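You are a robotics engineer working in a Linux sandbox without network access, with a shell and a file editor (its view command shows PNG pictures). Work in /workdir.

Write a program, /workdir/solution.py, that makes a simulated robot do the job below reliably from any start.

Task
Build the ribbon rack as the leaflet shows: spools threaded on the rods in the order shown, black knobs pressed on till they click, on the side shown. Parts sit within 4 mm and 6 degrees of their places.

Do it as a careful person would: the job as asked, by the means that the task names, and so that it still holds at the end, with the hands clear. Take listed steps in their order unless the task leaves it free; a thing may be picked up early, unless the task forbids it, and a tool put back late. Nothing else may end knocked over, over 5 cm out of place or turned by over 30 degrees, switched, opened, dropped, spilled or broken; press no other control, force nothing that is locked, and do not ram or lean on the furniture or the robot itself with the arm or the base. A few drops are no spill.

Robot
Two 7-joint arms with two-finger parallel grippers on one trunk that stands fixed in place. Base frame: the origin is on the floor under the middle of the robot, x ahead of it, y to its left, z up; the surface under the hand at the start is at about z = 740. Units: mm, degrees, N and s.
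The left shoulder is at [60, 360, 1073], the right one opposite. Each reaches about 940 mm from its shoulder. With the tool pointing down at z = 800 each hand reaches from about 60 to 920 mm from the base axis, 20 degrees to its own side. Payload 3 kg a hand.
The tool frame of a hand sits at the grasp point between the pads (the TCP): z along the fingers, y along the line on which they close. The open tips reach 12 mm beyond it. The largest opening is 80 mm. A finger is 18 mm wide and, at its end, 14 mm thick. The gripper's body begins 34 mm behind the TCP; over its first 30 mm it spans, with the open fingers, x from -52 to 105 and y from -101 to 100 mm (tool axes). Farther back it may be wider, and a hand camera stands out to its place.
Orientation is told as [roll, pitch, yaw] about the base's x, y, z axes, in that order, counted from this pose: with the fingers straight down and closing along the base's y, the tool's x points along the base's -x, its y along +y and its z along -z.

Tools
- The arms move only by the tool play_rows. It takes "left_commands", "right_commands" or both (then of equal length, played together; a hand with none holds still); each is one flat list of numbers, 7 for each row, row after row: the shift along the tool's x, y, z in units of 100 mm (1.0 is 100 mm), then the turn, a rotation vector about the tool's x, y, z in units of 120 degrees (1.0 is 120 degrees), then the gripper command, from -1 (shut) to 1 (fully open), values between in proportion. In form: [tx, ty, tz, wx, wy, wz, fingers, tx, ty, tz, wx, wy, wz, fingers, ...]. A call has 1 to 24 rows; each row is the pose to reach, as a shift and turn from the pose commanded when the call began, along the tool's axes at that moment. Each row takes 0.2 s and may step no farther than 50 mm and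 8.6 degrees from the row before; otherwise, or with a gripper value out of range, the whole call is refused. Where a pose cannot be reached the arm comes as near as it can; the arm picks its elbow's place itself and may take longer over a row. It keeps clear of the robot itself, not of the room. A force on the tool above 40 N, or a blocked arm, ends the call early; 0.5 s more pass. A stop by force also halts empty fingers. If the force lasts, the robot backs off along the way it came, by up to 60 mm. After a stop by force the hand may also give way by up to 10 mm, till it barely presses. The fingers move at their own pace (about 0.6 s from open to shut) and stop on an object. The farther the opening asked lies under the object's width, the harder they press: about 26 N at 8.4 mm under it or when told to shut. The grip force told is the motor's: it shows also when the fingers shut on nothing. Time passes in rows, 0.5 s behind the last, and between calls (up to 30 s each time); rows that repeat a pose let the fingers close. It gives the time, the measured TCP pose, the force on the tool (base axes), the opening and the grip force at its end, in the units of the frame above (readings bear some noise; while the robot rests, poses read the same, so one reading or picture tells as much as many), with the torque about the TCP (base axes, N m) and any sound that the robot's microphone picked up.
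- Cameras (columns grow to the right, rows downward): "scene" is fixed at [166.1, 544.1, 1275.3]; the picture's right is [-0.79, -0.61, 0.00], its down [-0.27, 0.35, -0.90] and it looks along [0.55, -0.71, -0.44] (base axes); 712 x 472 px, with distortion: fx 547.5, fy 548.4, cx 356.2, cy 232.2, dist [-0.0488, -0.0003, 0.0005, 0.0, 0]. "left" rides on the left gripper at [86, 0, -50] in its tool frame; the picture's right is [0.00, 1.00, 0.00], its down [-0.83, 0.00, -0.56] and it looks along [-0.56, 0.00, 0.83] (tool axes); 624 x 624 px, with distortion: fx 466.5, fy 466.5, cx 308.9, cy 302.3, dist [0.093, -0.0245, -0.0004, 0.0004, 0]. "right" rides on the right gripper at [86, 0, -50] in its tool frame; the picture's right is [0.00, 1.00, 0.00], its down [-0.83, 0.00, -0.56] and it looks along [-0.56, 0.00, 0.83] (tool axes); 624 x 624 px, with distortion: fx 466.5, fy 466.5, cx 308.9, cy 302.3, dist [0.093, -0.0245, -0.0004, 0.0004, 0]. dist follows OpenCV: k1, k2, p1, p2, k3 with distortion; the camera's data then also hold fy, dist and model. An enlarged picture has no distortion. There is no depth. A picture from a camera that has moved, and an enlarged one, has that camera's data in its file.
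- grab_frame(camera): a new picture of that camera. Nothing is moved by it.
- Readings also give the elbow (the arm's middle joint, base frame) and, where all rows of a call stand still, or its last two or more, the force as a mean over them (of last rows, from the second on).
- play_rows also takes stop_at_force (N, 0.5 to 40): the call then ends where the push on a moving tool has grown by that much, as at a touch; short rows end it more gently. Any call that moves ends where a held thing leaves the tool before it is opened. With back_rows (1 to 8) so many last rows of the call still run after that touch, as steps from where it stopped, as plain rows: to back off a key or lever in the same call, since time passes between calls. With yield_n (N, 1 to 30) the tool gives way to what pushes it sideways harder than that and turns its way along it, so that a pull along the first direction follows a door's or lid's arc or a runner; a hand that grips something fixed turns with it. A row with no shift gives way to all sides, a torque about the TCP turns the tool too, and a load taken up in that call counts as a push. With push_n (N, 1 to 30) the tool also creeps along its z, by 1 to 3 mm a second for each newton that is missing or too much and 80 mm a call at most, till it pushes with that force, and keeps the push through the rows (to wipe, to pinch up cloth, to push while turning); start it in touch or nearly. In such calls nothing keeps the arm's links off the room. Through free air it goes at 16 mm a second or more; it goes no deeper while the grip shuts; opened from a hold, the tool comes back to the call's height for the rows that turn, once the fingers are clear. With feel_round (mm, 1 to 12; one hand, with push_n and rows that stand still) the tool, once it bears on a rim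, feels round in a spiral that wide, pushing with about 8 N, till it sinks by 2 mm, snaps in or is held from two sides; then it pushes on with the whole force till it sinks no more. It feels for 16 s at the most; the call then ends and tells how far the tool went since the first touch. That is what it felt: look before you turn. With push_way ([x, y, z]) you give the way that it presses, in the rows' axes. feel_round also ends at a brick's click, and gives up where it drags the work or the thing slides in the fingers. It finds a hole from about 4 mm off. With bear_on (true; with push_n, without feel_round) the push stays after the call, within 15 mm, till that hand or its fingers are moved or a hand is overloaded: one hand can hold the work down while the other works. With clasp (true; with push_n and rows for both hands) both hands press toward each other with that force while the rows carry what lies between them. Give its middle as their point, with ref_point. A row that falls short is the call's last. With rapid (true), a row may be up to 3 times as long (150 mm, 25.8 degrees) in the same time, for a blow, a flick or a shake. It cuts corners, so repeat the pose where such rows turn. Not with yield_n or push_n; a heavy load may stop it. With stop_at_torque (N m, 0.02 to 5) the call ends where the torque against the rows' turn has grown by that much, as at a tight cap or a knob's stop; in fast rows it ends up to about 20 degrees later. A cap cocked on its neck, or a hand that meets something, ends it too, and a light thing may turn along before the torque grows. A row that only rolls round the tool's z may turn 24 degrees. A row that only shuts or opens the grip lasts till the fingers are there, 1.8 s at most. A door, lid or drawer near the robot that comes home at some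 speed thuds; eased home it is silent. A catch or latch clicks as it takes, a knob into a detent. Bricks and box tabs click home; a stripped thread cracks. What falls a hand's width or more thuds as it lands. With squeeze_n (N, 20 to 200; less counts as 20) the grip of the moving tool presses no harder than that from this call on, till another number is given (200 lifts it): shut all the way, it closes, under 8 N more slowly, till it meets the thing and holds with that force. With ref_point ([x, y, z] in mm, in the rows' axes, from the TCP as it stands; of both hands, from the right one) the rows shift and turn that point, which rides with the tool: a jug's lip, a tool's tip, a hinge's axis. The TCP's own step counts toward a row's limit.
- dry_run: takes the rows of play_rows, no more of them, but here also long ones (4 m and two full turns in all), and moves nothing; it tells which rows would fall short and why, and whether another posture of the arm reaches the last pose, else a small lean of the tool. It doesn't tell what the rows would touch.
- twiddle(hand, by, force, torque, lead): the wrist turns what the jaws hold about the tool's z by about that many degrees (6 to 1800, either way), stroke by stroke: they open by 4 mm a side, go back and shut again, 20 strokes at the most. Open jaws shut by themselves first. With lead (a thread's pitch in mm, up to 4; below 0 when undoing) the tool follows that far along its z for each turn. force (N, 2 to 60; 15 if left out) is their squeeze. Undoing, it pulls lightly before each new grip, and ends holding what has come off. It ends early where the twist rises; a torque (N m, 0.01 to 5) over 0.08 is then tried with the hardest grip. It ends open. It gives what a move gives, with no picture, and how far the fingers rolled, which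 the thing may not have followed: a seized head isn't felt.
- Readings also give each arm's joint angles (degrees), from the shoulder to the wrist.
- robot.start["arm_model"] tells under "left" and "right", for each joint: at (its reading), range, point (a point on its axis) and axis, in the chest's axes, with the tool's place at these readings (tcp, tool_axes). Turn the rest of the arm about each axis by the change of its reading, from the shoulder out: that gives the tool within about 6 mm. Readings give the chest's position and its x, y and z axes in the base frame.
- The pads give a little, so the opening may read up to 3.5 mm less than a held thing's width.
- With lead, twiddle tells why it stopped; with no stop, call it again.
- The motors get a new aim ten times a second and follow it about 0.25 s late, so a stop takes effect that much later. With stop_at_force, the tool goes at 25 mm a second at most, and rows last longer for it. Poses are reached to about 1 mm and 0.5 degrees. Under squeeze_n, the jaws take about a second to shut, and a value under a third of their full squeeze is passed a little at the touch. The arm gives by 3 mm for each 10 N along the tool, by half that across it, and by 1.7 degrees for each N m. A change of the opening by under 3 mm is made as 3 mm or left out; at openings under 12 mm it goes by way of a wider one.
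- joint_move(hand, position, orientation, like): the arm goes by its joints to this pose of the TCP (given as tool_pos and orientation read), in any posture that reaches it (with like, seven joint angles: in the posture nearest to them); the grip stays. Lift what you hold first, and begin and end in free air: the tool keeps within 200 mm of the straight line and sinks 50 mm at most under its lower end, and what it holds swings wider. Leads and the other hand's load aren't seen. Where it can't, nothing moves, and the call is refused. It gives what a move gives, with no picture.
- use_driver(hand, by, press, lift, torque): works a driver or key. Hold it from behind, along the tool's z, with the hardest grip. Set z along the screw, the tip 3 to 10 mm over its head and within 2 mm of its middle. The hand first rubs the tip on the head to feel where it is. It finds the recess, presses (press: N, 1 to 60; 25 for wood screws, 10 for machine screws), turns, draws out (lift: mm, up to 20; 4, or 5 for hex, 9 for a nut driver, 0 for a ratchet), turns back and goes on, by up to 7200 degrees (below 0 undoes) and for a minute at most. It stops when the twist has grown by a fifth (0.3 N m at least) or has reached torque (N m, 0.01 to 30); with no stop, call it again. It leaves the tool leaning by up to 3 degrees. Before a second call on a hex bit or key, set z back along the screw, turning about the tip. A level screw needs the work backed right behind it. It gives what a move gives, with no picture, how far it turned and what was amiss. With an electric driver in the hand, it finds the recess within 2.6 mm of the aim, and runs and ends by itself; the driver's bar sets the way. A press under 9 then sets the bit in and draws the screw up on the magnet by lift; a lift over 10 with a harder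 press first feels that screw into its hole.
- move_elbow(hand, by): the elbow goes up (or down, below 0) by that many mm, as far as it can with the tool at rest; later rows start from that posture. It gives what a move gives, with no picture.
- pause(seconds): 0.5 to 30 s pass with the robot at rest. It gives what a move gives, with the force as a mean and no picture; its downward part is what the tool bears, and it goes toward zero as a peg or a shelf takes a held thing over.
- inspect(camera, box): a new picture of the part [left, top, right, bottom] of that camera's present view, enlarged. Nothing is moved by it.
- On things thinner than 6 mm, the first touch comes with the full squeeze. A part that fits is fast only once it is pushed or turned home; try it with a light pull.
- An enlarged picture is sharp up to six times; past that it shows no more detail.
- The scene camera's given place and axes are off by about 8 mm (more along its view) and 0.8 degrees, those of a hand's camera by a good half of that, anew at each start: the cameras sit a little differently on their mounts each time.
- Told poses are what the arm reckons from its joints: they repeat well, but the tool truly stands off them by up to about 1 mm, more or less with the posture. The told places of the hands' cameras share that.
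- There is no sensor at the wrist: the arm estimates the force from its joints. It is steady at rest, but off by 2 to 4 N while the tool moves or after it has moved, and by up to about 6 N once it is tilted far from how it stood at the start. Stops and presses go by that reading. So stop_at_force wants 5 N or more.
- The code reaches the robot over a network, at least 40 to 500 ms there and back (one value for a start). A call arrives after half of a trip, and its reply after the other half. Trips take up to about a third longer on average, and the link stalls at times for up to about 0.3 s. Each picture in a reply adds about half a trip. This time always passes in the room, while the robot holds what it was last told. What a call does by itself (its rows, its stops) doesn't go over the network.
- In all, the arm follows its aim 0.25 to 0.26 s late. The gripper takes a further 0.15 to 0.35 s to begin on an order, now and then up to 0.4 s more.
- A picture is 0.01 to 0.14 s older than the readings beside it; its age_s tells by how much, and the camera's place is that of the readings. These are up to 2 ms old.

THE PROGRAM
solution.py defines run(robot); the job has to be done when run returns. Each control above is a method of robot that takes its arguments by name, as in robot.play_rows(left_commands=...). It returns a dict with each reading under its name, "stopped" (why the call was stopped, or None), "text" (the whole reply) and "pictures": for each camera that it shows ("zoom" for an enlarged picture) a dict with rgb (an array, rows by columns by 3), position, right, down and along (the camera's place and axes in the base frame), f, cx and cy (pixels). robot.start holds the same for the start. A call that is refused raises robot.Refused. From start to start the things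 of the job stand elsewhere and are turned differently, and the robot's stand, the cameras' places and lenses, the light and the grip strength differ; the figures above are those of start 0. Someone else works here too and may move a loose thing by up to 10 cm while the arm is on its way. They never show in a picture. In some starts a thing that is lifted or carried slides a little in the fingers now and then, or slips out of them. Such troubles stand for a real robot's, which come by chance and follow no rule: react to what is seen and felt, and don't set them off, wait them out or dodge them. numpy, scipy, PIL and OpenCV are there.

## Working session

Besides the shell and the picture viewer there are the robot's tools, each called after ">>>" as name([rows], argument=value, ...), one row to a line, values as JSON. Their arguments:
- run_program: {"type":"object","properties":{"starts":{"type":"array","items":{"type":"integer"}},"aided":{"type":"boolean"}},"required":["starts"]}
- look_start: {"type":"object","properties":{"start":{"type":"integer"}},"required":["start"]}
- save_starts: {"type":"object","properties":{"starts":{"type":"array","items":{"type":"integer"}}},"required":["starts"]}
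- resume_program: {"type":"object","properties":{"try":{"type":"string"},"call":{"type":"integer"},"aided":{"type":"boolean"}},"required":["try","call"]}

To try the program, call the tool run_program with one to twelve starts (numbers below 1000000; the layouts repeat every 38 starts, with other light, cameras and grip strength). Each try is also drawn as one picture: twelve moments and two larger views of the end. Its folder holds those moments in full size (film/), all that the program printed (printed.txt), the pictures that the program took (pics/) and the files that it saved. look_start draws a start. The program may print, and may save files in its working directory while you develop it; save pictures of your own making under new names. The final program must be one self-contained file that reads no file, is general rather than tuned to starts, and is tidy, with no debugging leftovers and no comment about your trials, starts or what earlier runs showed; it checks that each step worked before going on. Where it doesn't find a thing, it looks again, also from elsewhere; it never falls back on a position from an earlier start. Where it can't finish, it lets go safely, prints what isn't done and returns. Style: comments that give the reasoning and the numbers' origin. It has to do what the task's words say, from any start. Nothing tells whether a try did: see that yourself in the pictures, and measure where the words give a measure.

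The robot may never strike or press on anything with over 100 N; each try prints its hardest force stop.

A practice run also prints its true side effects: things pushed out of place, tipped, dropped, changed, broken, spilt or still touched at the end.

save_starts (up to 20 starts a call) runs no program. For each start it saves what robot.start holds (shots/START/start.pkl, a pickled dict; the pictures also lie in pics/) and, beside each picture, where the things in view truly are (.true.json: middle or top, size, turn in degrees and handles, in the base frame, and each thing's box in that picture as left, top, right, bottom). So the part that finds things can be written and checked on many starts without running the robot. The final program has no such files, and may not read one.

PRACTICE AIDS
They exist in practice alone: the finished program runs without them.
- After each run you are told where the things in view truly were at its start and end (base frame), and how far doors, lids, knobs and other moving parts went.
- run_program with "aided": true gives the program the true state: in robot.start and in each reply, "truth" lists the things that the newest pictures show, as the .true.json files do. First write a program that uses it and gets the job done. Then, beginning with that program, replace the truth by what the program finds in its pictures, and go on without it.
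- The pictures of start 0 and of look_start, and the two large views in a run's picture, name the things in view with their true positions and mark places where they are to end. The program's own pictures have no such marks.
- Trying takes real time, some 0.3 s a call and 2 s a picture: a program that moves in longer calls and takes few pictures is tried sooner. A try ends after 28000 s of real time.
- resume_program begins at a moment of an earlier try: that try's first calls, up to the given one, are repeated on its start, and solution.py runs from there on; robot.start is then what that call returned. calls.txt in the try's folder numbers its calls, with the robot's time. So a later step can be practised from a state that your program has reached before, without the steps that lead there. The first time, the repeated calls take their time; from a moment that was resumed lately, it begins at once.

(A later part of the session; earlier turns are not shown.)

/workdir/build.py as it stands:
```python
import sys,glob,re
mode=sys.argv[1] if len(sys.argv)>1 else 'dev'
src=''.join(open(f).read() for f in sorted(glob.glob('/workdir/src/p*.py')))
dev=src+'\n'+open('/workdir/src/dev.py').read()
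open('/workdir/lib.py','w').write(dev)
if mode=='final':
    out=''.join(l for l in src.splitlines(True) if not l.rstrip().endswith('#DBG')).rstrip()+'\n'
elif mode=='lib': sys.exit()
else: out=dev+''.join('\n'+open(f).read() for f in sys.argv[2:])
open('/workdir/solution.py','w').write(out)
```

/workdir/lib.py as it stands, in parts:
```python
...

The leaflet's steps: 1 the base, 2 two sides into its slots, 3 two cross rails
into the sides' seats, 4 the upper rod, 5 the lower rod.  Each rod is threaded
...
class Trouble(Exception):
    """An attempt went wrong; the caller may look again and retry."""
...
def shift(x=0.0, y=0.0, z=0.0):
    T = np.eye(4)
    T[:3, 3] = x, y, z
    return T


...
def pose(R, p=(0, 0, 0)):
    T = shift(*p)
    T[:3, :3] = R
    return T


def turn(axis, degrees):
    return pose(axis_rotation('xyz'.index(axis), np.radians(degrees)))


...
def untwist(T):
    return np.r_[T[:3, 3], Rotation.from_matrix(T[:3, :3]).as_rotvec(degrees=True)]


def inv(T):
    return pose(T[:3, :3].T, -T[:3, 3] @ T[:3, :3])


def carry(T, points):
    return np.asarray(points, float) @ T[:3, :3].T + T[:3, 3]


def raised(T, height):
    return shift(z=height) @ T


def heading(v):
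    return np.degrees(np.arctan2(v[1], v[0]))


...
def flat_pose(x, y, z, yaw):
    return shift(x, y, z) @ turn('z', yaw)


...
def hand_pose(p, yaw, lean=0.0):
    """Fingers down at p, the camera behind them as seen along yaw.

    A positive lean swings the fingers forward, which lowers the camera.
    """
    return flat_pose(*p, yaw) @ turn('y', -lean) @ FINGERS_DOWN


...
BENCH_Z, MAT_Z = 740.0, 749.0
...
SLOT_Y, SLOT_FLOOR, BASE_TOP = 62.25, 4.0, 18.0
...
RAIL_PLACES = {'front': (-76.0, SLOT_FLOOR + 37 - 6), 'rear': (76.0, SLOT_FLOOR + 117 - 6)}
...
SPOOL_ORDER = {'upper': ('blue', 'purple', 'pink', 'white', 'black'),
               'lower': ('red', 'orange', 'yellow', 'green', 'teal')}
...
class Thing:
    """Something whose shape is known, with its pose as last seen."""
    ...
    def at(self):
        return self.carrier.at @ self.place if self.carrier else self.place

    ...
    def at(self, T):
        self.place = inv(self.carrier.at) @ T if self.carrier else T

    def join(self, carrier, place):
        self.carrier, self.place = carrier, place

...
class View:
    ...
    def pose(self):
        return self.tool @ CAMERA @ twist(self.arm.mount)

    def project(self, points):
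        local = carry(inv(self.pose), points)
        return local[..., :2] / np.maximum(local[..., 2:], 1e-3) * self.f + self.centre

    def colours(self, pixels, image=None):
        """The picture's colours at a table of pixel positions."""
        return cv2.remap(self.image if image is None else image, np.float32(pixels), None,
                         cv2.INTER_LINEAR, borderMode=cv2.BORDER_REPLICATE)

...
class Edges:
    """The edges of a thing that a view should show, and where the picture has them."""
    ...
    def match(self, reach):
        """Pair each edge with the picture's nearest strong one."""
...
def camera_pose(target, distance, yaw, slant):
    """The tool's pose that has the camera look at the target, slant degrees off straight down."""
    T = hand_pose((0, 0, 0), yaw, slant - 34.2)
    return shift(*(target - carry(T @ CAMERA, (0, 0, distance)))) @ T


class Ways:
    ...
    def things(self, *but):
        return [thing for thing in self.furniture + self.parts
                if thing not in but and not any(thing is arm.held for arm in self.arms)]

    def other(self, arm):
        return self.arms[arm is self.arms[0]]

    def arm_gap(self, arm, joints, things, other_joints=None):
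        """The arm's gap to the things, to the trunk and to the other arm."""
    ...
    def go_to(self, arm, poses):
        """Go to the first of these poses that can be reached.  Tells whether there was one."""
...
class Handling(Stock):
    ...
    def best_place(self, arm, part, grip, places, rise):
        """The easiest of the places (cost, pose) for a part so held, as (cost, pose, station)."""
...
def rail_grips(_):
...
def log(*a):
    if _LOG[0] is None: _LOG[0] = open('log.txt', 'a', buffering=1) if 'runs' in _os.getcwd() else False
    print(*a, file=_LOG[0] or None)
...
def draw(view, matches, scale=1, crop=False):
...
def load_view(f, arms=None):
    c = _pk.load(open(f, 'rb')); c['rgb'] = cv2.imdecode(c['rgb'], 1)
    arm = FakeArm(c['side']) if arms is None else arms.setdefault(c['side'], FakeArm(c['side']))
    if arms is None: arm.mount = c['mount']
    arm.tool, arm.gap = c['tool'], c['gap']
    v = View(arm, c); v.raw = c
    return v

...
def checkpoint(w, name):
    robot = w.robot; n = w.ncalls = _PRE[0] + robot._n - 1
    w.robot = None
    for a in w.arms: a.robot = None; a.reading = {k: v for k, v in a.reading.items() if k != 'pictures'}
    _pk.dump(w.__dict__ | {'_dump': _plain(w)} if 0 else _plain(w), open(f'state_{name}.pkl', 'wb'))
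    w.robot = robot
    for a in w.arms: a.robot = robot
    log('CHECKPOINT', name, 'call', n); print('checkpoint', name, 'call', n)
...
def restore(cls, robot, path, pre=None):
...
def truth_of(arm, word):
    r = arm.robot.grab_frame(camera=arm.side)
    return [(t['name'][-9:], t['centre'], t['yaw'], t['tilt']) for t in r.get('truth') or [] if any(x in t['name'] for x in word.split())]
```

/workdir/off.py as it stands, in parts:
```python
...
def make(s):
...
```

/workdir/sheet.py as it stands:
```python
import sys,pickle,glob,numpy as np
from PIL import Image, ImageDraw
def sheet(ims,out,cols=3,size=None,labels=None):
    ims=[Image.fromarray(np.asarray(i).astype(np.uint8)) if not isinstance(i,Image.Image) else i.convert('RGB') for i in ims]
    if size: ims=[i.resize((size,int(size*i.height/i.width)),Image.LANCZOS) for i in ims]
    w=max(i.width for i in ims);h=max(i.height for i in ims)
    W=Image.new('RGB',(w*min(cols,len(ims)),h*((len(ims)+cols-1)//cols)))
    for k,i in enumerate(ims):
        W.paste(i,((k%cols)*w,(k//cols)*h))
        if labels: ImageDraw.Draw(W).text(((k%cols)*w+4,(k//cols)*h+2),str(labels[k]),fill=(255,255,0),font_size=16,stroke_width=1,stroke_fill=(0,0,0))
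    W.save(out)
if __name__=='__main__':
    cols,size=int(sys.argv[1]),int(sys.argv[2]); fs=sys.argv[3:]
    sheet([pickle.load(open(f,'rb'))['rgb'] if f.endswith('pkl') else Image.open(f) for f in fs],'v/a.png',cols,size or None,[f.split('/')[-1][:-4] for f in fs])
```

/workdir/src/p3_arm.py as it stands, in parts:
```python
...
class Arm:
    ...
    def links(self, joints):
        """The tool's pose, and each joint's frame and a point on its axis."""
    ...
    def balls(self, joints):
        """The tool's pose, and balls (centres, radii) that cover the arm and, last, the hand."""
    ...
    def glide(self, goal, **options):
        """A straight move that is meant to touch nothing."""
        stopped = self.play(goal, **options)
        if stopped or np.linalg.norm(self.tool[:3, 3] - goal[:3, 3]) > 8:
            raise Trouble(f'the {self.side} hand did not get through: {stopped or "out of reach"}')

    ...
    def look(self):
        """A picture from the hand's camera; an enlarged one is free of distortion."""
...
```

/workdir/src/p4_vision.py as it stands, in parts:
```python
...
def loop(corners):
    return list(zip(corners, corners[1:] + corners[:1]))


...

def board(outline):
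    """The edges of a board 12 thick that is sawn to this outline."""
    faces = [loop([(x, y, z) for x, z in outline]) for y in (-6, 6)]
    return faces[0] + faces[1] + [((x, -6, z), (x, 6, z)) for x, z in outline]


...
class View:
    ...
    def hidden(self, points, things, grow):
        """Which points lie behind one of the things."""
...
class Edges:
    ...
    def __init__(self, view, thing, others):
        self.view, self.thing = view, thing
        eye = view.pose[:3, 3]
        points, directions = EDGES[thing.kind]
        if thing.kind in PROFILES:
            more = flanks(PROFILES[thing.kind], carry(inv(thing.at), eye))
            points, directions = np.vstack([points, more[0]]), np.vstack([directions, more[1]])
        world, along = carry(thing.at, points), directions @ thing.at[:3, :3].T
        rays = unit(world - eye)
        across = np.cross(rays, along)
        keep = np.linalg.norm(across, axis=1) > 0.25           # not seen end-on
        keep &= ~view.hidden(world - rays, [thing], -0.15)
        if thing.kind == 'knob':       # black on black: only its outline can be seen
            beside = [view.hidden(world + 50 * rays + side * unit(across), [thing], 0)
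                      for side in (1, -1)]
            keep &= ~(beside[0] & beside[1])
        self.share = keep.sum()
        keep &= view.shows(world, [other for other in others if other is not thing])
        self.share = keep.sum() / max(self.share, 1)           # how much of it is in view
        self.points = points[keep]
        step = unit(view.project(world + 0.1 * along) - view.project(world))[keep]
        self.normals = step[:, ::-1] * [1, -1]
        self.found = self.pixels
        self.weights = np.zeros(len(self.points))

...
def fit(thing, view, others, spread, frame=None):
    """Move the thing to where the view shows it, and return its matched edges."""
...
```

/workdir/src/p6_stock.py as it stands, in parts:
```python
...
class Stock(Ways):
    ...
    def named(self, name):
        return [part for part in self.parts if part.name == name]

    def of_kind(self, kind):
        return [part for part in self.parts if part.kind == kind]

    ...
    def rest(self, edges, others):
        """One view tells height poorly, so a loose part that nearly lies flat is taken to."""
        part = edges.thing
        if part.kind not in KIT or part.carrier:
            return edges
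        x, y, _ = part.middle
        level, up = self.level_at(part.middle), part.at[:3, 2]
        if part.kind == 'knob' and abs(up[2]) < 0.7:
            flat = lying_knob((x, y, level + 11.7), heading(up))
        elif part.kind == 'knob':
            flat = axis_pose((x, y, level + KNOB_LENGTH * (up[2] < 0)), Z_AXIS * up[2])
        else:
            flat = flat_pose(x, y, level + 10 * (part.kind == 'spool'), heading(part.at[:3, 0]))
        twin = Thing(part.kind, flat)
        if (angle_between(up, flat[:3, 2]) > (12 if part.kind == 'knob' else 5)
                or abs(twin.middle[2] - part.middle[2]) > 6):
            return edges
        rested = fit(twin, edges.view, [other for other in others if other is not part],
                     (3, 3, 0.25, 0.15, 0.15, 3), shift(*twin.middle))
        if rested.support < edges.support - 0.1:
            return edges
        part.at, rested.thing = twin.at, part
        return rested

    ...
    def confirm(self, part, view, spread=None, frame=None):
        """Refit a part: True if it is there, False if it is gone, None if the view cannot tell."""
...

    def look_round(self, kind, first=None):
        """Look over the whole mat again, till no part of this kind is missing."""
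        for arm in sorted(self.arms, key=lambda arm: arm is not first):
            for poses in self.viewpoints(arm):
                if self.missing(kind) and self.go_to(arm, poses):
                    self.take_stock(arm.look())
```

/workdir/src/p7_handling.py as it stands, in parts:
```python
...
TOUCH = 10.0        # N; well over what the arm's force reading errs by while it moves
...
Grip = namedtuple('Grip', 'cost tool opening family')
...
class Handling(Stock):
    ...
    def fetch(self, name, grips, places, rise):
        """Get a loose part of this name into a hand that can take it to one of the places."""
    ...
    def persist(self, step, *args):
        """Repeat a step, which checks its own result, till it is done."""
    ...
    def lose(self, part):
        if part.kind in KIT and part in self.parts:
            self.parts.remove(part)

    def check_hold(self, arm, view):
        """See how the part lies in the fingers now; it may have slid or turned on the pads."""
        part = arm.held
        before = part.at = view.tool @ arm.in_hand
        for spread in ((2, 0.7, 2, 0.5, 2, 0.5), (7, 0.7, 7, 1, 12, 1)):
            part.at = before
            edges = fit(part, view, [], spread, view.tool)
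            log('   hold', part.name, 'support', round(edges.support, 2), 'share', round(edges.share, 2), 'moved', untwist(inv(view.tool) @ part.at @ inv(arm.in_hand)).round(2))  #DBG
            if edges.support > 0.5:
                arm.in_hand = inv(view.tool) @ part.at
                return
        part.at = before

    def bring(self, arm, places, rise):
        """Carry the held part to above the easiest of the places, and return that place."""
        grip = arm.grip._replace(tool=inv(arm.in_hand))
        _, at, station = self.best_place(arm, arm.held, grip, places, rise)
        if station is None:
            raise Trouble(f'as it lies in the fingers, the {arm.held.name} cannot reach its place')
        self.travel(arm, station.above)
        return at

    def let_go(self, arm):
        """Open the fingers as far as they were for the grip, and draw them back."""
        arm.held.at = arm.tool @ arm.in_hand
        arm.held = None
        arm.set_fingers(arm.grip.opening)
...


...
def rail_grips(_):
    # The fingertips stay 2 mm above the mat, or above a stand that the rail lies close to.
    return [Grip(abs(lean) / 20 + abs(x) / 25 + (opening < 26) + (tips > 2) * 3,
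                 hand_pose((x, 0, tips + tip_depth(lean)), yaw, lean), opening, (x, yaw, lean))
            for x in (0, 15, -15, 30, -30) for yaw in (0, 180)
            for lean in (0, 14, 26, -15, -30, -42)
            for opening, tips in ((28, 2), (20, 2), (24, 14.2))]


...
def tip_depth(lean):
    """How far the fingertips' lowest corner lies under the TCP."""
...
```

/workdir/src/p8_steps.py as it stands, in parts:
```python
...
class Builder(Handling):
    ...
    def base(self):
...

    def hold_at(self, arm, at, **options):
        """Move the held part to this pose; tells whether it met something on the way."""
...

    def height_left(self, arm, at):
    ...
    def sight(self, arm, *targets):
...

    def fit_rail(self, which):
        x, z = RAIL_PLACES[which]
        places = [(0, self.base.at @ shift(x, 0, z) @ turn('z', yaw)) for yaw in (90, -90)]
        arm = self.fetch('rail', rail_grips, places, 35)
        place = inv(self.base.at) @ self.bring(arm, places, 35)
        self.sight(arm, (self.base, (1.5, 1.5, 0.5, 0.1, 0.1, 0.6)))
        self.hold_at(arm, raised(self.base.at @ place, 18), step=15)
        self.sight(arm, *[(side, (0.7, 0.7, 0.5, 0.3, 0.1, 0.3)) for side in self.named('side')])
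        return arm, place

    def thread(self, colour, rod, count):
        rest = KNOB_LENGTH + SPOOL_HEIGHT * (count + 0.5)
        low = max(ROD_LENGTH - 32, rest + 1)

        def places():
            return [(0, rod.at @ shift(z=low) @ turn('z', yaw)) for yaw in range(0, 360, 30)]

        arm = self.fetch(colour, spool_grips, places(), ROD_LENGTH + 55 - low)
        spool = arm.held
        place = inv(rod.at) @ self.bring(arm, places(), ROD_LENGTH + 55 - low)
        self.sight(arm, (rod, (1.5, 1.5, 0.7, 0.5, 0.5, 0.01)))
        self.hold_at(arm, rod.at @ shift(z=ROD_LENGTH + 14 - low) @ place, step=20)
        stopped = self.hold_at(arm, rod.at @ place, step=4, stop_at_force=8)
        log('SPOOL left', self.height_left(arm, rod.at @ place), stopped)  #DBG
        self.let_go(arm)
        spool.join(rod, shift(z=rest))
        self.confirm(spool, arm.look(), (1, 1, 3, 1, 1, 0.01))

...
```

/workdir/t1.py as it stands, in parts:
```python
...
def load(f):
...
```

```bash
cd /workdir && grep -vE "ratio|swing|rows|confirm (red|teal|blue|white|yellow|purple|pink|green|orange|black)" runs/018_start2/log.txt | sed -e "s/('rack side', \[79[^)]*)//g; s/rack //g; s/ross rail/rail/g" | cut -c1-300
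```

```text
cost 3.44
pick rail right grip (-15, 0, 14) [-15.   0.  16.   0. 166.   0.] 28 t 136.4
  fingers right 28 -> 28.1 grip 0.1 F [ 1.1 -1.8 -0.8] 
  view v001 call 85 seen-aim [-0.35 -0.21 -0.18] [-0.07  0.04 -0.01]
   confirm rail support 0.24 share 0.88 False moved [-13.    7.    0.2  -0.   -0.1   0.2] at [ 784.1 -226.7  759.2]
   spot rail [ 784.3 -215.3  759. ] support 0.51 share 0.85 False
   spot rail [ 738.8 -217.5  758.9] support 0.83 share 0.72 True
   spot rail [ 714.3 -230.2  759. ] support 0.35 share 0.55 False
   spot rail [ 819.  -210.   759.4] support 0.34 share 1.0 False
   found rail [ 738.8 -217.5  758.9] 2.8
TROUBLE the rail is not where it was
cost 6.06
pick rail left grip (-30, 180, -30) [-30.   0.  17. 174.  -0.  47.] 28 t 101.2
  fingers left 28 -> 28.1 grip 0.0 F [-0.7 -0.6 -0.2] 
  view v002 call 92 seen-aim [-0.35  0.47  0.53] [ 0.19 -0.05  0.22]
   confirm rail support 0.97 share 0.8 True moved [-0.1 -0.3 -0.1 -0.1 -0.  -0.1] at [793.  147.  758.9]
  view v003 call 94 seen-aim [-0.6   0.69 -0.05] [ 0.22 -0.04  0.33]
   confirm rail support 1.0 share 0.78 True moved [-1.9 -0.3 -2.8 -0.7 -0.3  0. ] at [791.  146.8 756.1]
  fingers left 0 -> 11.8 grip 37.9 F [-3.5  1.8  4.8] 
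  view v004 call 98 seen-aim [-0.02 -0.25 -0.29] [-0.14  0.06 -0.02]
   hold rail support 1.0 share 0.46 moved [ 0.51 -0.87 -0.95 -0.03  0.79  0.03]
  view v005 call 103 seen-aim [-0.17 -0.35 -0.62] [-0.09  0.23 -0.11]
   hold rail support 0.95 share 0.48 moved [-2.1   0.48  3.03  0.04 -4.21  0.14]
   confirm base support 0.67 share 0.3 True moved [ 0.6  0.6 -0.4 -0.1  0.1 -0.6] at [740.  -42.5 758.1]
  view v006 call 105 seen-aim [ 0.61 -0.24 -0.46] [-0.02  0.08  0.36]
   hold rail support 0.94 share 0.52 moved [-0.64 -0.03  0.96  0.32 -0.12  0.26]
   confirm side support 0.69 share 0.33 True moved [-0.1 -0.2 -0.3  0.4  0.   0. ] at [739.5  19.2 815.2]
   confirm side support 0.62 share 0.62 True moved [ 1.4 -2.1 -0.6 -0.5  0.1  0.3] at [ 742.  -106.2  815. ]
[array([-0.05, 62.1 ,  3.67,  0.38,  0.01,  0.01]), array([  1.45, -64.38,   3.39,  -0.55,   0.08,   0.31])] [('side', [739.0, 19.0, 815.0], -89.0, 0), ('rail', [817.0, -43.0, 899.0], -89.0, 3), ('side', [742.0, -106.0, 815.0], -89.0, 0), ('rail', [712.0, -210.0, 759.0], 3.0, 0)]
CHECKPOINT rail_hover call 106
RAIL (0, 0, 0) left 0.5 [0.4 0.7 0.5 0.3 0.4 0.1] [('base', [740.0, -43.0, 758.0], -89.0, 0), ('side', [740.0, 19.0, 816.0], -89.0, 0), ('rail', [817.0, -44.0, 883.0], -90.0, 3), ('side', [742.0, -106.0, 815.0], -89.0, 0), ('rail', [712.0, -210.0, 759.0], 3.0, 0)]
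  view v007 call 110 seen-aim [ 0.57 -0.34  4.66] [ 0.29 -0.26  0.05]
   hold rail support 0.99 share 0.51 moved [-0.16  0.02  0.23  0.12 -0.03  0.05]
RAIL (1, 0, 0) left 0.4 [0.2 1.4 0.4 0.2 0.4 0.1] [('base', [741.0, -43.0, 758.0], -89.0, 0), ('side', [740.0, 19.0, 816.0], -89.0, 1), ('rail', [818.0, -44.0, 883.0], -89.0, 2), ('side', [742.0, -106.0, 815.0], -89.0, 0), ('rail', [712.0, -210.0, 759.0], 3.0, 0)]
RAIL (-1, 0, 0) left 0.1 [ 0.7 -0.2  0.1  0.1  0.3  0.2] [('base', [741.0, -43.0, 758.0], -89.0, 0), ('side', [739.0, 19.0, 815.0], -89.0, 0), ('rail', [816.0, -44.0, 883.0], -89.0, 2), ('side', [742.0, -106.0, 815.0], -89.0, 0), ('rail', [712.0, -210.0, 759.0], 3.0, 0)]
RAIL (1.6, 0, 0) left 0.4 [ 0.6  1.6  0.4 -0.   0.2  0. ] [('base', [741.0, -43.0, 758.0], -89.0, 0), ('side', [740.0, 19.0, 817.0], -89.0, 1), ('rail', [818.0, -44.0, 883.0], -90.0, 2), ('side', [742.0, -106.0, 815.0], -89.0, 0), ('rail', [712.0, -210.0, 759.0], 3.0, 0)]
RAIL (-1.6, 0, 0) left 0.1 [ 0.4 -0.4  0.1  0.1  0.2  0.3] [('base', [741.0, -43.0, 758.0], -89.0, 0), ('side', [739.0, 19.0, 816.0], -89.0, 0), ('rail', [816.0, -44.0, 883.0], -89.0, 2), ('side', [741.0, -106.0, 815.0], -89.0, 0), ('rail', [712.0, -210.0, 759.0], 3.0, 0)]
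RAIL (0, 1.3, 0) left -4.0 [-1.1 -0.  -4.  -0.1  0.1  0.1] [('base', [741.0, -44.0, 758.0], -89.0, 0), ('side', [740.0, 19.0, 815.0], -89.0, 0), ('rail', [816.0, -42.0, 879.0], -90.0, 2), ('side', [741.0, -105.0, 815.0], -89.0, 0), ('rail', [712.0, -210.0, 759.0], 3.0, 0)]
RAIL (0, -1.3, 0) left -0.2 [ 1.3  0.3 -0.2  0.1  0.4  0.1] [('base', [741.0, -44.0, 758.0], -89.0, 0), ('side', [740.0, 19.0, 816.0], -89.0, 0), ('rail', [817.0, -45.0, 882.0], -89.0, 2), ('side', [741.0, -105.0, 815.0], -89.0, 0), ('rail', [712.0, -210.0, 759.0], 3.0, 0)]
RAIL (0, 2.2, 0) left -3.8 [-2.1  0.2 -3.8 -0.1  0.1  0.1] [('base', [741.0, -44.0, 758.0], -89.0, 0), ('side', [740.0, 19.0, 815.0], -89.0, 0), ('rail', [817.0, -41.0, 879.0], -90.0, 2), ('side', [741.0, -105.0, 815.0], -89.0, 0), ('rail', [712.0, -210.0, 759.0], 3.0, 0)]
RAIL (0, -2.2, 0) left -0.3 [ 2.3  1.  -0.3  0.1  0.4  0.2] [('base', [741.0, -44.0, 758.0], -89.0, 0), ('side', [740.0, 19.0, 816.0], -89.0, 0), ('rail', [817.0, -46.0, 882.0], -89.0, 2), ('side', [741.0, -105.0, 815.0], -89.0, 0), ('rail', [712.0, -210.0, 759.0], 3.0, 0)]
RAIL (0, 0, 0.8) left -0.6 [ 0.4  1.  -0.6  0.1  0.4  0.6] [('base', [741.0, -44.0, 758.0], -89.0, 0), ('side', [740.0, 19.0, 816.0], -89.0, 0), ('rail', [817.0, -44.0, 882.0], -89.0, 1), ('side', [742.0, -106.0, 815.0], -89.0, 0), ('rail', [712.0, -210.0, 759.0], 3.0, 0)]
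RAIL (0, 0, 0) left -0.8 [-0.   0.7 -0.8 -0.   0.5  0.1] [('base', [741.0, -44.0, 758.0], -89.0, 0), ('side', [740.0, 19.0, 816.0], -89.0, 0), ('rail', [817.0, -43.0, 881.0], -89.0, 1), ('side', [742.0, -106.0, 815.0], -89.0, 0), ('rail', [712.0, -210.0, 759.0], 3.0, 0)]
  view v008 call 151 seen-aim [ 0.68 -0.27  3.37] [0.44 0.05 0.17]
   hold rail support 0.97 share 0.53 moved [-0.69 -0.03  1.01 -0.02 -0.8   0.02]
```

```bash
cd /workdir && python3 build.py lib && cat > q1.py <<'E'
from lib import *
from sheet import sheet
ims=[]
v=load_view('runs/018_start2/v001.pkl'); 
for T in (flat_pose(738.8,-217.5,749,2.8),):
    e=Edges(v,Thing('rail',T),[]); e.match(3); ims.append(draw(v,[e]))
v=load_view('runs/018_start2/v003.pkl'); e=Edges(v,Thing('rail',flat_pose(793,147,749,-1)),[]); e.match(4); ims.append(draw(v,[e])); print(np.median(e.misses))
for k in (4,5):
    v=load_view(f'runs/018_start2/v00{k}.pkl'); e=Edges(v,Thing('rail',v.tool@v.raw['held'][2]),[]); e.match(4); ims.append(draw(v,[e]))
sheet(ims,'v/a.png',2,560)
E
python3 q1.py
```

```text
-0.18098713457493762
```

View /workdir/v/a.png

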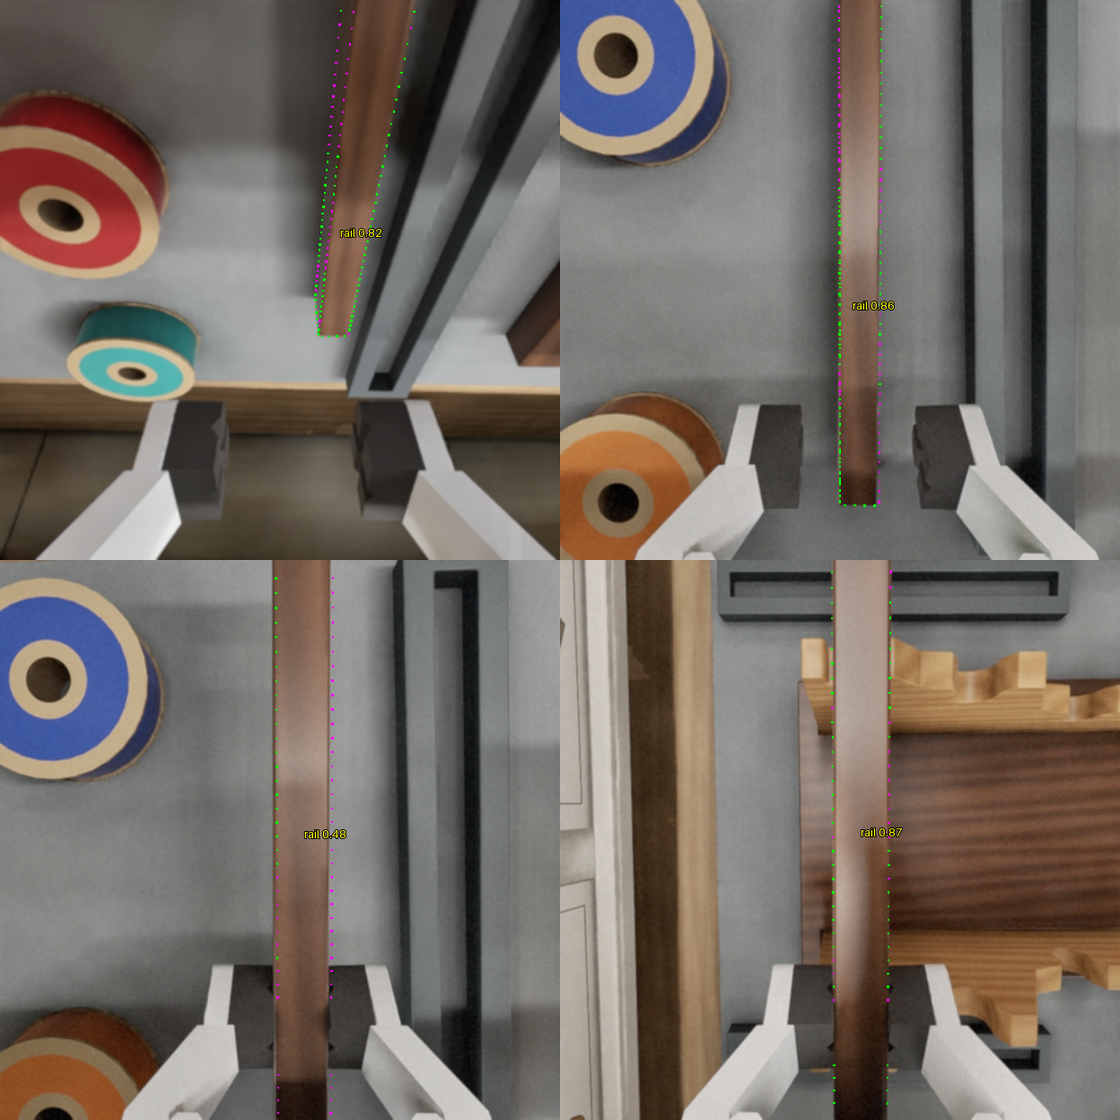

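```bash
cd /workdir && cat > q2.py <<'E'
from lib import *
import glob
def width(f,T,xs):
    v=load_view(f); out=[]
    for x in xs:
        ys=np.arange(-9,9,0.05); P=carry(T,[(x+d,y,20) for d in range(-6,7,2) for y in ys]); px=v.project(P).reshape(7,-1,2)
        if px.min()<0 or px.max()>623: continue
        c=v.colours(px).mean(0); g=np.linalg.norm(c[8:]-c[:-8],axis=1); y=ys[4:-4]
        a=y[y<-3][g[y<-3].argmax()]; b=y[y>3][g[y>3].argmax()]
        d=np.linalg.norm(carry(T,(x,0,20))-v.pose[:3,3]); out.append(f'{x}:{b-a:.2f}@{d:.0f}')
    print(f[-18:],' '.join(out))
xs=range(-70,71,20)
width('runs/017_start2/v001.pkl',flat_pose(797,-233,749,3),xs)
for k in (2,3): width(f'runs/018_start2/v00{k}.pkl',flat_pose(793,147,749,-1),xs)
v=load_view('runs/018_start2/v004.pkl'); H=inv(raised(v.tool,-35))@flat_pose(793,147,749,-1)
for k in (4,5,6): f=f'runs/018_start2/v00{k}.pkl'; width(f,load_view(f).tool@H,xs)
E
python3 q2.py; python3 -c "
import json
print([ (t['name'],t['size']) for t in json.load(open('/workdir/shots/2/pics/000_scene.true.json'))['things']][:5])"
```

```text
17_start2/v001.pkl -70:11.95@119 -50:12.00@129 -30:11.50@141 -10:11.30@155 10:10.95@170 30:11.25@187 50:11.65@203 70:11.50@221
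18_start2/v002.pkl -70:11.05@167 -50:11.95@161 -30:11.10@159 -10:10.75@158 10:10.75@160 30:10.85@165 50:11.55@172
18_start2/v003.pkl -70:11.20@145 -50:11.70@137 -30:11.85@131 -10:10.75@128 10:10.70@128 30:10.70@131 50:11.30@137
18_start2/v004.pkl -30:11.70@103 -10:11.95@95 10:11.90@92 30:11.95@92 50:11.80@97
18_start2/v005.pkl -30:11.60@103 -10:11.50@95 10:10.80@92 30:10.65@92 50:10.55@97
18_start2/v006.pkl -30:11.65@103 -10:12.15@95 10:10.75@92 30:10.65@92 50:10.65@97
[('ribbon rack base', [170.0, 204.0, 18.0]), ('notched rack side', [12.0, 180.0, 125.0]), ('cross rail', [160.0, 12.0, 20.0]), ('ribbon rod', [24.0, 24.0, 146.0]), ('small red ribbon spool', [56.0, 56.0, 20.0])]
```

```bash
cd /workdir
python3 - <<'E'
p='src/p4_vision.py'; s=open(p).read()
s=s.replace('''def board(outline):
    """The edges of a board 12 thick that is sawn to this outline."""
    faces = [loop([(x, y, z) for x, z in outline]) for y in (-6, 6)]
    return faces[0] + faces[1] + [((x, -6, z), (x, 6, z)) for x, z in outline]''','''def board(outline):
    """The edges of a board 12 thick that is sawn to this outline, midway on their bevels."""
    faces = [loop([(x, y, z) for x, z in outline]) for y in (-5.7, 5.7)]
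    return faces[0] + faces[1] + [((x, -5.7, z), (x, 5.7, z)) for x, z in outline]''')
s=s.replace("keep &= ~view.hidden(world - rays, [thing], -0.15)","keep &= ~view.hidden(world - rays, [thing], -0.45 if thing.kind in ('side', 'rail') else -0.15)")
open(p,'w').write(s)
p='src/p6_stock.py'; s=open(p).read()
s=s.replace("if rested.support < edges.support - 0.1:","if rested.support < edges.support - 0.2:")
s=s.replace('''    def look_round(''','''    def view_of(self, point, distance, yaws, first):
        """A picture of a point from aslant, along one of these headings, by either arm."""
        poses = [camera_pose(point, distance, yaw, slant) for slant in (45, 35) for yaw in yaws]
        for arm in (first, self.other(first)):
            if not arm.held and self.go_to(arm, poses):
                return arm.look()
        raise Trouble('no camera gets a view of the work')

    def look_round(''')
open(p,'w').write(s)
p='src/p7_handling.py'; s=open(p).read()
s=s.replace('''    return [Grip(abs(lean) / 20 + abs(x) / 25 + (opening < 26) + (tips > 2) * 3,
                 hand_pose((x, 0, tips + tip_depth(lean)), yaw, lean), opening, (x, yaw, lean))
            for x in (0, 15, -15, 30, -30) for yaw in (0, 180)
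''','''    # Gripped toward its end under the camera, that end shows whether the rail has slid.
    return [Grip(abs(lean) / 20 + abs(x + 12) / 20 + 3 * (x > 0) + (opening < 26) + 3 * (tips > 2),
                 turn('z', yaw) @ hand_pose((x, 0, tips + tip_depth(lean)), 0, lean), opening, (x, lean))
            for x in (-12, 0, -28, 15, 30) for yaw in (0, 180)
''')
a=s.index('    def check_hold('); b=s.index('    def bring(')
s=s[:a]+'''    def check_hold(self, arm, view):
        """See how the part lies in the fingers now; it may have slid or turned on the pads."""
        part = arm.held
        before = view.tool @ arm.in_hand
        # The pads leave a part free to slide along the tool's x and z, and to turn about its y.
        spreads, frame = ((2, 0.7, 2, 0.5, 2, 0.5), (7, 0.7, 7, 1, 12, 1)), view.tool
        if part.kind == 'rail':      # seen lengthwise, it shows neither its height nor its pitch
            spreads, frame = ((4, 0.7, 0.02, 0.3, 0.02, 0.5),), before
        for spread in spreads:
            part.at = before
            edges = fit(part, view, [], spread, frame)
            log('   hold', part.name, 'support', round(edges.support, 2), 'share', round(edges.share, 2), 'moved', untwist(inv(view.tool) @ part.at @ inv(arm.in_hand)).round(2))  #DBG
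            if edges.support > 0.5:
                arm.in_hand = inv(view.tool) @ part.at
                return
        part.at = before

'''+s[b:]
open(p,'w').write(s)
p='src/p8_steps.py'; s=open(p).read()
a=s.index('    def fit_rail('); b=s.index('    def thread(')
s=s[:a]+'''    def across_sides(self, place, view):
        """Move a place that spans the rack to suit the sides, which have play in their slots."""
        ends = []
        for side in self.named('side'):
            y = np.sign(side.place[1, 3]) * SLOT_Y
            side.place = shift(0, y, SLOT_FLOOR)
            self.confirm(side, view, (0.9, 0.9, 0.4, 0.4, 0.1, 0.3))
            ends.append(carry(side.place, (place[0, 3], 0, place[2, 3] - SLOT_FLOOR)))
        right, left = sorted(ends, key=lambda end: end[1])
        middle = place[:3, 3] * [1, 0, 1]
        return flat_pose(*(left + right) / 2, heading(left - right) - 90) @ shift(*-middle) @ place

    def fit_rail(self, which):
        x, z = RAIL_PLACES[which]
        places = [(0, self.base.at @ shift(x, 0, z) @ turn('z', yaw)) for yaw in (90, -90)]
        arm = self.fetch('rail', rail_grips, places, 35)
        rail, place = arm.held, inv(self.base.at) @ self.bring(arm, places, 35)
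        self.sight(arm, (self.base, (1, 1, 0.3, 0.1, 0.1, 0.4)))
        self.hold_at(arm, raised(self.base.at @ place, 17), step=15)
        # The notches' bevels forgive about 1.5 mm along the rail, so steps of 2.5 miss nothing.
        for along in (0, 2.5, -2.5, 5, -5):
            seat = self.base.at @ shift(y=along) @ self.across_sides(place, self.sight(arm))
            self.hold_at(arm, raised(seat, 13), step=10)
            self.hold_at(arm, raised(seat, -8), step=2, stop_at_force=TOUCH)
            log('RAIL left', along, self.height_left(arm, seat))  #DBG
            if self.height_left(arm, seat) < 2.5 or along == -5:
                break
            arm.glide(raised(arm.tool, 17 - self.height_left(arm, seat)), step=10)
        self.let_go(arm)
        self.inspect_fit(rail, place, arm)

    def inspect_fit(self, part, place, arm):
        """Look at the rack from aslant; the part counts as built in if it lies at its place."""
        ahead = heading(self.base.at[:3, 0])
        view = self.view_of(part.middle, 230, [ahead + a for a in (0, 25, -25, 50, -50, 130, -130)], arm)
        self.confirm(self.base, view, (1.5, 1.5, 0.3, 0.1, 0.1, 0.6))
        if not self.confirm(part, view, (4, 2, 5, 1, 3, 1)):
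            self.lose(part)
            raise Trouble(f'the {part.name} is not where it was put')
        off = untwist(inv(self.base.at @ place) @ part.at)
        log('FIT', part.name, off.round(1))  #DBG
        if np.linalg.norm(off[:3]) > 3 or np.linalg.norm(off[3:]) > 3:
            raise Trouble(f'the {part.name} has not gone home')
        part.join(self.base, place)

'''+s[b:]
open(p,'w').write(s)
E
cat > x6.py <<'E'
def run(robot):
    w=restore(Builder,robot,'/workdir/runs/015_start2/state_sides.pkl',81)
    for r in w.of_kind('rail'): r.at=flat_pose(*r.at[:2,3],MAT_Z,heading(r.at[:3,0]))
    w.persist(w.fit_rail,'rear')
    w.persist(w.fit_rail,'front')
    log(truth_of(w.arms[0],'rail'))
    checkpoint(w,'rails')
    rod=w.of_kind('rod')[0]
    for k,c in enumerate(SPOOL_ORDER['upper']):
        w.persist(w.thread,c,rod,k)
    checkpoint(w,'spools')
E
python3 build.py dev x6.py
```

```text
(no output)
```

>>> resume_program(try="015_start2", call=81, aided=true)

```text
start 2: the program crashed; ended at 193 s after 32 calls; force stops 0; side effects: ribbon rail is still touched; picture: runs/019_start2/film.png
truly, at the start (base frame, mm): ribbon rack base middle [765.0, -43.0, 758.0], turned -89.0 degrees; notched rack side middle [788.0, 95.0, 811.0], turned -89.0 degrees; cross rail middle [793.0, 147.0, 759.0], turned -1.0 degrees; ribbon rod middle [609.0, 65.0, 822.0], turned -89.0 degrees; small red ribbon spool middle [760.0, -301.0, 759.0], turned -89.0 degrees; small orange ribbon spool middle [715.0, 222.0, 759.0], turned 9.0 degrees; small yellow ribbon spool middle [633.0, -276.0, 759.0], turned 94.0 degrees; small green ribbon spool middle [610.0, 184.0, 759.0], turned 49.0 degrees; small teal ribbon spool middle [854.0, -300.0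, 759.0], turned -89.0 degrees; notched rack side middle [792.0, -181.0, 811.0], turned -89.0 degrees; cross rail middle [797.0, -233.0, 759.0], turned 3.0 degrees; ribbon rod middle [611.0, -155.0, 822.0], turned -89.0 degrees; small blue ribbon spool middle [848.0, 216.0, 759.0], turned -89.0 degrees; small purple ribbon spool middle [650.0, -360.0, 759.0], turned 175.0 degrees; small pink ribbon spool middle [620.0, 286.0, 759.0], turned 92.0 degrees; small white ribbon spool middle [738.0, -389.0, 759.0], turned 124.0 degrees
truly, at the end (base frame, mm): ribbon rack base middle [740.0, -43.0, 758.0], turned -89.0 degrees; notched rack side middle [739.0, 19.0, 815.0], turned -89.0 degrees; cross rail middle [791.0, 169.0, 974.0], turned -143.0 degrees; ribbon rod middle [609.0, 65.0, 822.0], turned -89.0 degrees; small red ribbon spool middle [760.0, -301.0, 759.0], turned -89.0 degrees; small orange ribbon spool middle [715.0, 222.0, 759.0], turned 9.0 degrees; small yellow ribbon spool middle [633.0, -276.0, 759.0], turned 94.0 degrees; small green ribbon spool middle [610.0, 184.0, 759.0], turned 49.0 degrees; small teal ribbon spool middle [854.0, -300.0, 759.0], turned -89.0 degrees; notched rack side middle [742.0, -106.0, 815.0], turned -89.0 degrees; cross rail middle [712.0, -210.0, 759.0], turned 3.0 degrees; ribbon rod middle [611.0, -155.0, 822.0], turned -89.0 degrees; small blue ribbon spool middle [848.0, 216.0, 759.0], turned -89.0 degrees; small purple ribbon spool middle [650.0, -360.0, 759.0], turned 175.0 degrees; small pink ribbon spool middle [620.0, 286.0, 759.0], turned 92.0 degrees; small white ribbon spool middle [738.0, -389.0, 759.0], turned 124.0 degrees
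Trying again: the rail is not where it was.
Trying again: the rail is not where it was.
Trying again: the left arm cannot go there: it found no way there; nothing moved.
Trying again: the left arm cannot go there: it found no way there; nothing moved.
Trying again: the left arm cannot go there: it found no way there; nothing moved.
Trying again: the left arm cannot go there: it found no way there; nothing moved.
Traceback (most recent call last):
  File "solution.py", line 1745, in run
    w.persist(w.fit_rail,'rear')
    ~~~~~~~~~^^^^^^^^^^^^^^^^^^^
  File "solution.py", line 1440, in persist
    raise last
  File "solution.py", line 1434, in persist
    return step(*args)
  File "solution.py", line 1591, in fit_rail
    rail, place = arm.held, inv(self.base.at) @ self.bring(arm, places, 35)
                                                ~~~~~~~~~~^^^^^^^^^^^^^^^^^
  File "solution.py", line 1469, in bring
    self.travel(arm, station.above)
    ~~~~~~~~~~~^^^^^^^^^^^^^^^^^^^^
  File "solution.py", line 1003, in travel
    arm.swing(start + (stop - start) * k / count)
    ~~~~~~~~~^^^^^^^^^^^^^^^^^^^^^^^^^^^^^^^^^^^^
  File "solution.py", line 543, in swing
    raise Trouble(f'the {self.side} arm cannot go there: {refusal}') from None
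<run_path>.Trouble: the left arm cannot go there: it found no way there; nothing moved
```

```bash
cd /workdir && grep -vE "ratio|rows|confirm (red|teal|blue|white|yellow|purple|pink|green|orange|black)" runs/019_start2/log.txt | cut -c1-200 | head -48; grep rows runs/019_start2/log.txt | tail -4 | cut -c1-150; python3 -c "
import pickle;print(pickle.load(open('/workdir/shots/2/start.pkl','rb'))['arm_model']['left']['range'])"
```

```text
cost 2.94
pick rail right grip (-12, 14) [-12.   0.  16.   0. 166.   0.] 28 t 136.4
  fingers right 28 -> 28.1 grip 0.1 F [ 1.1 -1.8 -0.7] 
  swing right [ 767.3 -234.2  898. ] err [-0.1  0.3 -0.4 -0.  -0.2 -0.1] gap 28.1 [  0  36  11  98 -14  33  17] dq 0.3 t 141.8 
  swing right [ 767.1 -234.8  838. ] err [ 0.1 -0.3 -0.4 -0.  -0.1 -0.1] gap 28.1 [  2  42   9  98 -16  28  18] dq 0.4 t 143.1 
  view v001 call 85 seen-aim [-0.19 -0.26  0.41] [-0.03 -0.1   0.09]
   confirm rail support 0.25 share 0.8 False moved [-11.7   8.7  -0.    0.   -0.    0.4] at [ 785.4 -225.   759. ]
   spot rail [ 785.5 -213.7  759. ] support 0.56 share 0.8 False
   spot rail [ 735.  -216.3  759.1] support 0.91 share 0.66 True
   spot rail [ 736.6 -229.   759. ] support 0.42 share 0.68 False
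   spot rail [ 823.9 -209.4  759. ] support 0.35 share 1.0 False
   found rail [ 735.  -216.3  759.1] 2.7
TROUBLE the rail is not where it was
cost 8.32
pick rail right grip (-12, 14) [-12.   0.  28.   0. 166.   0.] 24 t 146.6
  fingers right 24 -> 24.1 grip 0.1 F [-1.1  0.2 -3.4] 
  swing right [ 705.4 -218.   850. ] err [-0.5 -0.5  0.  -0.   0.   0.2] gap 24.1 [-18  38  31 110 -43  29  39] dq 0.7 t 151.4 
  view v002 call 89 seen-aim [-0.16  0.13 -0.01] [ 0.13  0.1  -0.19]
   confirm rail support 0.69 share 0.91 False moved [-3.8  7.4 -0.1  0.   0.  -0.1] at [ 730.9 -209.   759. ]
   spot rail [ 710.5 -210.3  759.3] support 0.94 share 0.83 True
   spot rail [ 727.2 -209.4  759.3] support 0.8 share 0.86 False
   spot rail [ 725.4 -209.2  759. ] support 0.73 share 0.78 False
   spot rail [ 675.  -211.7  759. ] support 0.84 share 0.68 False
   found rail [ 710.5 -210.3  759.3] 2.7
TROUBLE the rail is not where it was
cost 9.67
pick rail left grip (0, -42) [  0.   0.  29. 168.  -0.  65.] 24 t 101.2
  swing right [ 604.9 -390.8  953.2] err [ 0.1 -0.   0.1 -0.2 -0.4 -0.1] gap 24.1 [-18   8  18 130 -21  41  12] dq 1.1 t 156.1 
  swing right [ 450.1 -462.9 1030.1] err [-0.1 -0.3 -0.1 -0.  -0.1 -0.2] gap 24.1 [-16 -22   2 148   1  54 -16] dq 0.6 t 157.9 
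  fingers left 24 -> 24.1 grip 0.0 F [-0.7 -0.9  0.4] 
  swing left [585.  367.2 990.7] err [-1.5  0.9 -0.3  0.2 -0.1  0.1] gap 24.1 [  1   0   4 134 -37  45 -28] dq 6.8 t 161.1 
  swing left [692.8 268.6 909.8] err [ 0.5 -0.3 -0.  -0.2  0.1  0. ] gap 24.1 [-12  24  24 118 -75  35 -54] dq 0.4 t 163.6 
  swing left [742.7 147.7 834.3] err [ 0.1  0.7 -0.4  0.4 -0.1  0. ] gap 24.1 [ -15   48   34  101 -110   25  -79] dq 2.4 t 165.5 
  view v003 call 96 seen-aim [-0.24 -0.35  0.3 ] [0.11 0.06 0.31]
   confirm rail support 0.98 share 1.0 True moved [-0.4 -0.1 -0.2  0.   0.   0. ] at [792.7 147.2 758.8]
  view v004 call 98 seen-aim [-0.56 -0.07 -0.39] [ 0.09  0.01 -0.16]
   confirm rail support 1.0 share 0.75 True moved [-0.7  0.   0.2  0.  -0.  -0.1] at [792.  147.2 759. ]
  fingers left 0 -> 11.1 grip 38.4 F [-0.9  1.1  2.3] 
  view v005 call 102 seen-aim [-0.26 -0.03 -0.38] [-0.05  0.03  0.05]
   hold rail support 0.9 share 0.47 moved [ 0.38 -0.75  0.34  0.04 -0.   -0.11]
  swing left [761.1 146.9 942.6] err [-0.5 -0.   0.1  0.  -0.1  0. ] gap 11.1 [-18  38  37 102 -89  24 -98] dq 1.6 t 179.4 
  swing left [694.2 393.9 946.3] err [ 0.5  0.2 -0.   0.1  0.2  0.2] gap 11.1 [-10  28  16 101 -38  66   2] dq 0.2 t 182.7 
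  swing left [788.5 163.6 946. ] err [ 0.1 -0.4  0.6 -0.1  0.   0.1] gap 11.1 [ 2 46 18 71 -8 64 52] dq 0.2 t 185.1 
TROUBLE the left arm cannot go there: it found no way there; nothing moved
TROUBLE the left arm cannot go there: it found no way there; nothing moved
TROUBLE the left arm cannot go there: it found no way there; nothing moved
TROUBLE the left arm cannot go there: it found no way there; nothing moved
  rows left [788.7 163.6 970.6] err [-0.2 -0.1  0.4  0.   0.   0. ] F [-0.8 -0.9 -0.3] gap 11.1 [ 2 45 18 69 -7 67 52] {'stop_at_force': 20.0} 
  rows left [786.8 164.  990.1] err [ 1.   1.9  5.4 -0.4  0.3  0.1] F [ 0.5 -0.8  0.3] gap 11.1 [ 2 44 18 68 -7 70 52] {'stop_at_force': 20.0} {'the l
  rows left [785.1 163.4 989.8] err [-0.1  2.4 25.3 -0.4  0.5 -0. ] F [ 0.3 -1.  -0.1] gap 11.1 [ 2 44 18 67 -7 70 52] {'stop_at_force': 20.0} {'stopp
  rows left [781.9 163.7 989.7] err [ 0.4  3.8 25.  -0.5  0.6  0.1] F [ 0.8 -0.6 -0.6] gap 11.1 [ 2 44 18 67 -6 71 52] {'stop_at_force': 20.0} {'stopp
[[-164.0, 164.0], [-99.0, 99.0], [-164.0, 164.0], [6.0, 174.0], [-164.0, 164.0], [-33.0, 179.0], [-209.0, 119.0]]
```

```bash
cd /workdir && grep rows runs/019_start2/log.txt | tail -3 | cut -c130-400; tail -9 runs/019_start2/calls.txt | cut -c1-200; ls runs/019_start2/film | tail -3
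```

```text
force': 20.0} {'the left wrist leant on something, up to 25 N': ''}
force': 20.0} {'stopped': 'stopped in row 2 (left hand): the arm was blocked (hand on something outside); the commanded pose is now the m', 'the left wrist leant on something, up to 41 N': '', 'hardest press of base, trunk or arm so far': '39 N', 'stops so far': 1}
force': 20.0} {'stopped': 'stopped in row 2 (left hand): the arm was blocked (hand on something outside); the commanded pose is now the m', 'the left wrist leant on something, up to 40 N': '', 'hardest press of base, trunk or arm so far': '39 N', 'stops so far': 2}
101 174.4 s play_rows
102 174.7 s inspect
103 179.4 s joint_move
104 182.7 s joint_move
105 185.1 s joint_move
106 187.3 s play_rows
107 189.5 s play_rows
108 191.2 s play_rows
109 192.9 s play_rows
09_185s.png
10_185s.png
11_193s.png
```

```bash
cd /workdir && f=$(ls runs/019_start2/film/* | tail -1); python3 -c "
from PIL import Image; im=Image.open('runs/019_start2/film.png'); print(im.size); w,h=im.size; im.crop((0,int(h*.58),w,h)).resize((1100,int(1100*h*.42/w))).save('v/a.png')"
```

```text
(1280, 1000)
```

View /workdir/v/a.png

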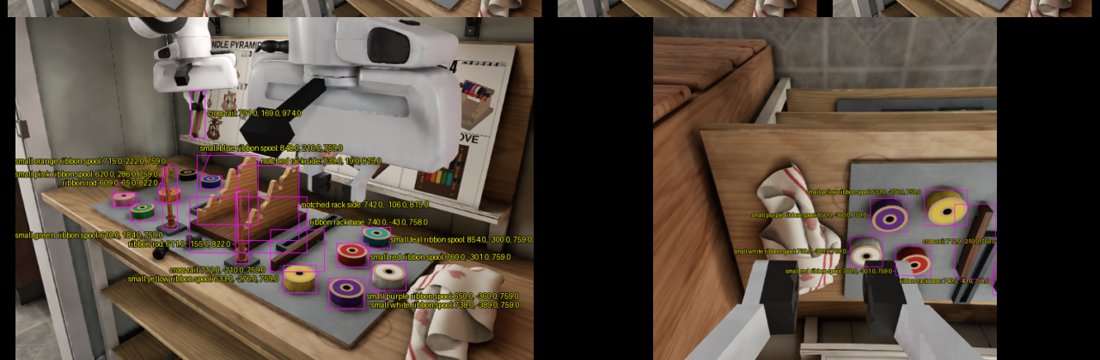

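```bash
cd /workdir; python3 build.py lib; cat > q3.py <<'E'
from off import *
w=make(2); M=w.mat.at; L=w.arms[0]
for side,y in zip(w.of_kind('side'),(SLOT_Y,-SLOT_Y)): side.join(w.base,shift(0,y,4))
w.base.at=M@shift(-50)
r=max(w.of_kind('rail'),key=lambda r:r.middle[1]); px,pz=RAIL_PLACES['rear']
places=[(0,w.base.at@shift(px,0,pz)@turn('z',a)) for a in (90,-90)]
g=[g for g in rail_grips(r) if g.family==(0,-42) and g.opening==24][0]
L.reading['left_joint angles']=[2,46,18,71,-8,64,52]
c,at,st=w.best_place(L,r,g,places,35); print(c,st.above.round(),L.links(st.above)[0][:3,3], w.arm_gap(L,st.above,w.things()))
for q in ([2,46,18,71,-8,64,52],[2,45,18,69,-7,67,52],[2,44,18,68,-7,70,52]):
    q=np.array(q,float); T,c,rad=L.balls(q); print(T[:3,3], w.arm_gap(L,q,w.things()), [(carry(inv(M),p).round(),x) for p,x in zip(c,rad) if p[2]+x>1250 and p[0]>600])
E
python3 q3.py
```

```text
2.0684946347677466 [14. 69. 19. 40. 26. 59. 98.] [815.96 -42.61 928.14] 40.0
[785.72 160.56 942.72] 27.485292401413744 []
[787.17 161.79 967.18] 3.2542612366244157 [(array([-155.,  204.,  453.]), np.int64(52)), (array([  5., 231., 462.]), np.int64(50))]
[783.45 165.05 983.41] -13.142543386799161 [(array([-156.,  205.,  469.]), np.int64(52)), (array([-103.,  185.,  448.]), np.int64(55)), (array([  4., 229., 453.]), np.int64(54)), (array([  5., 232., 478.]), np.int64(50))]
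```

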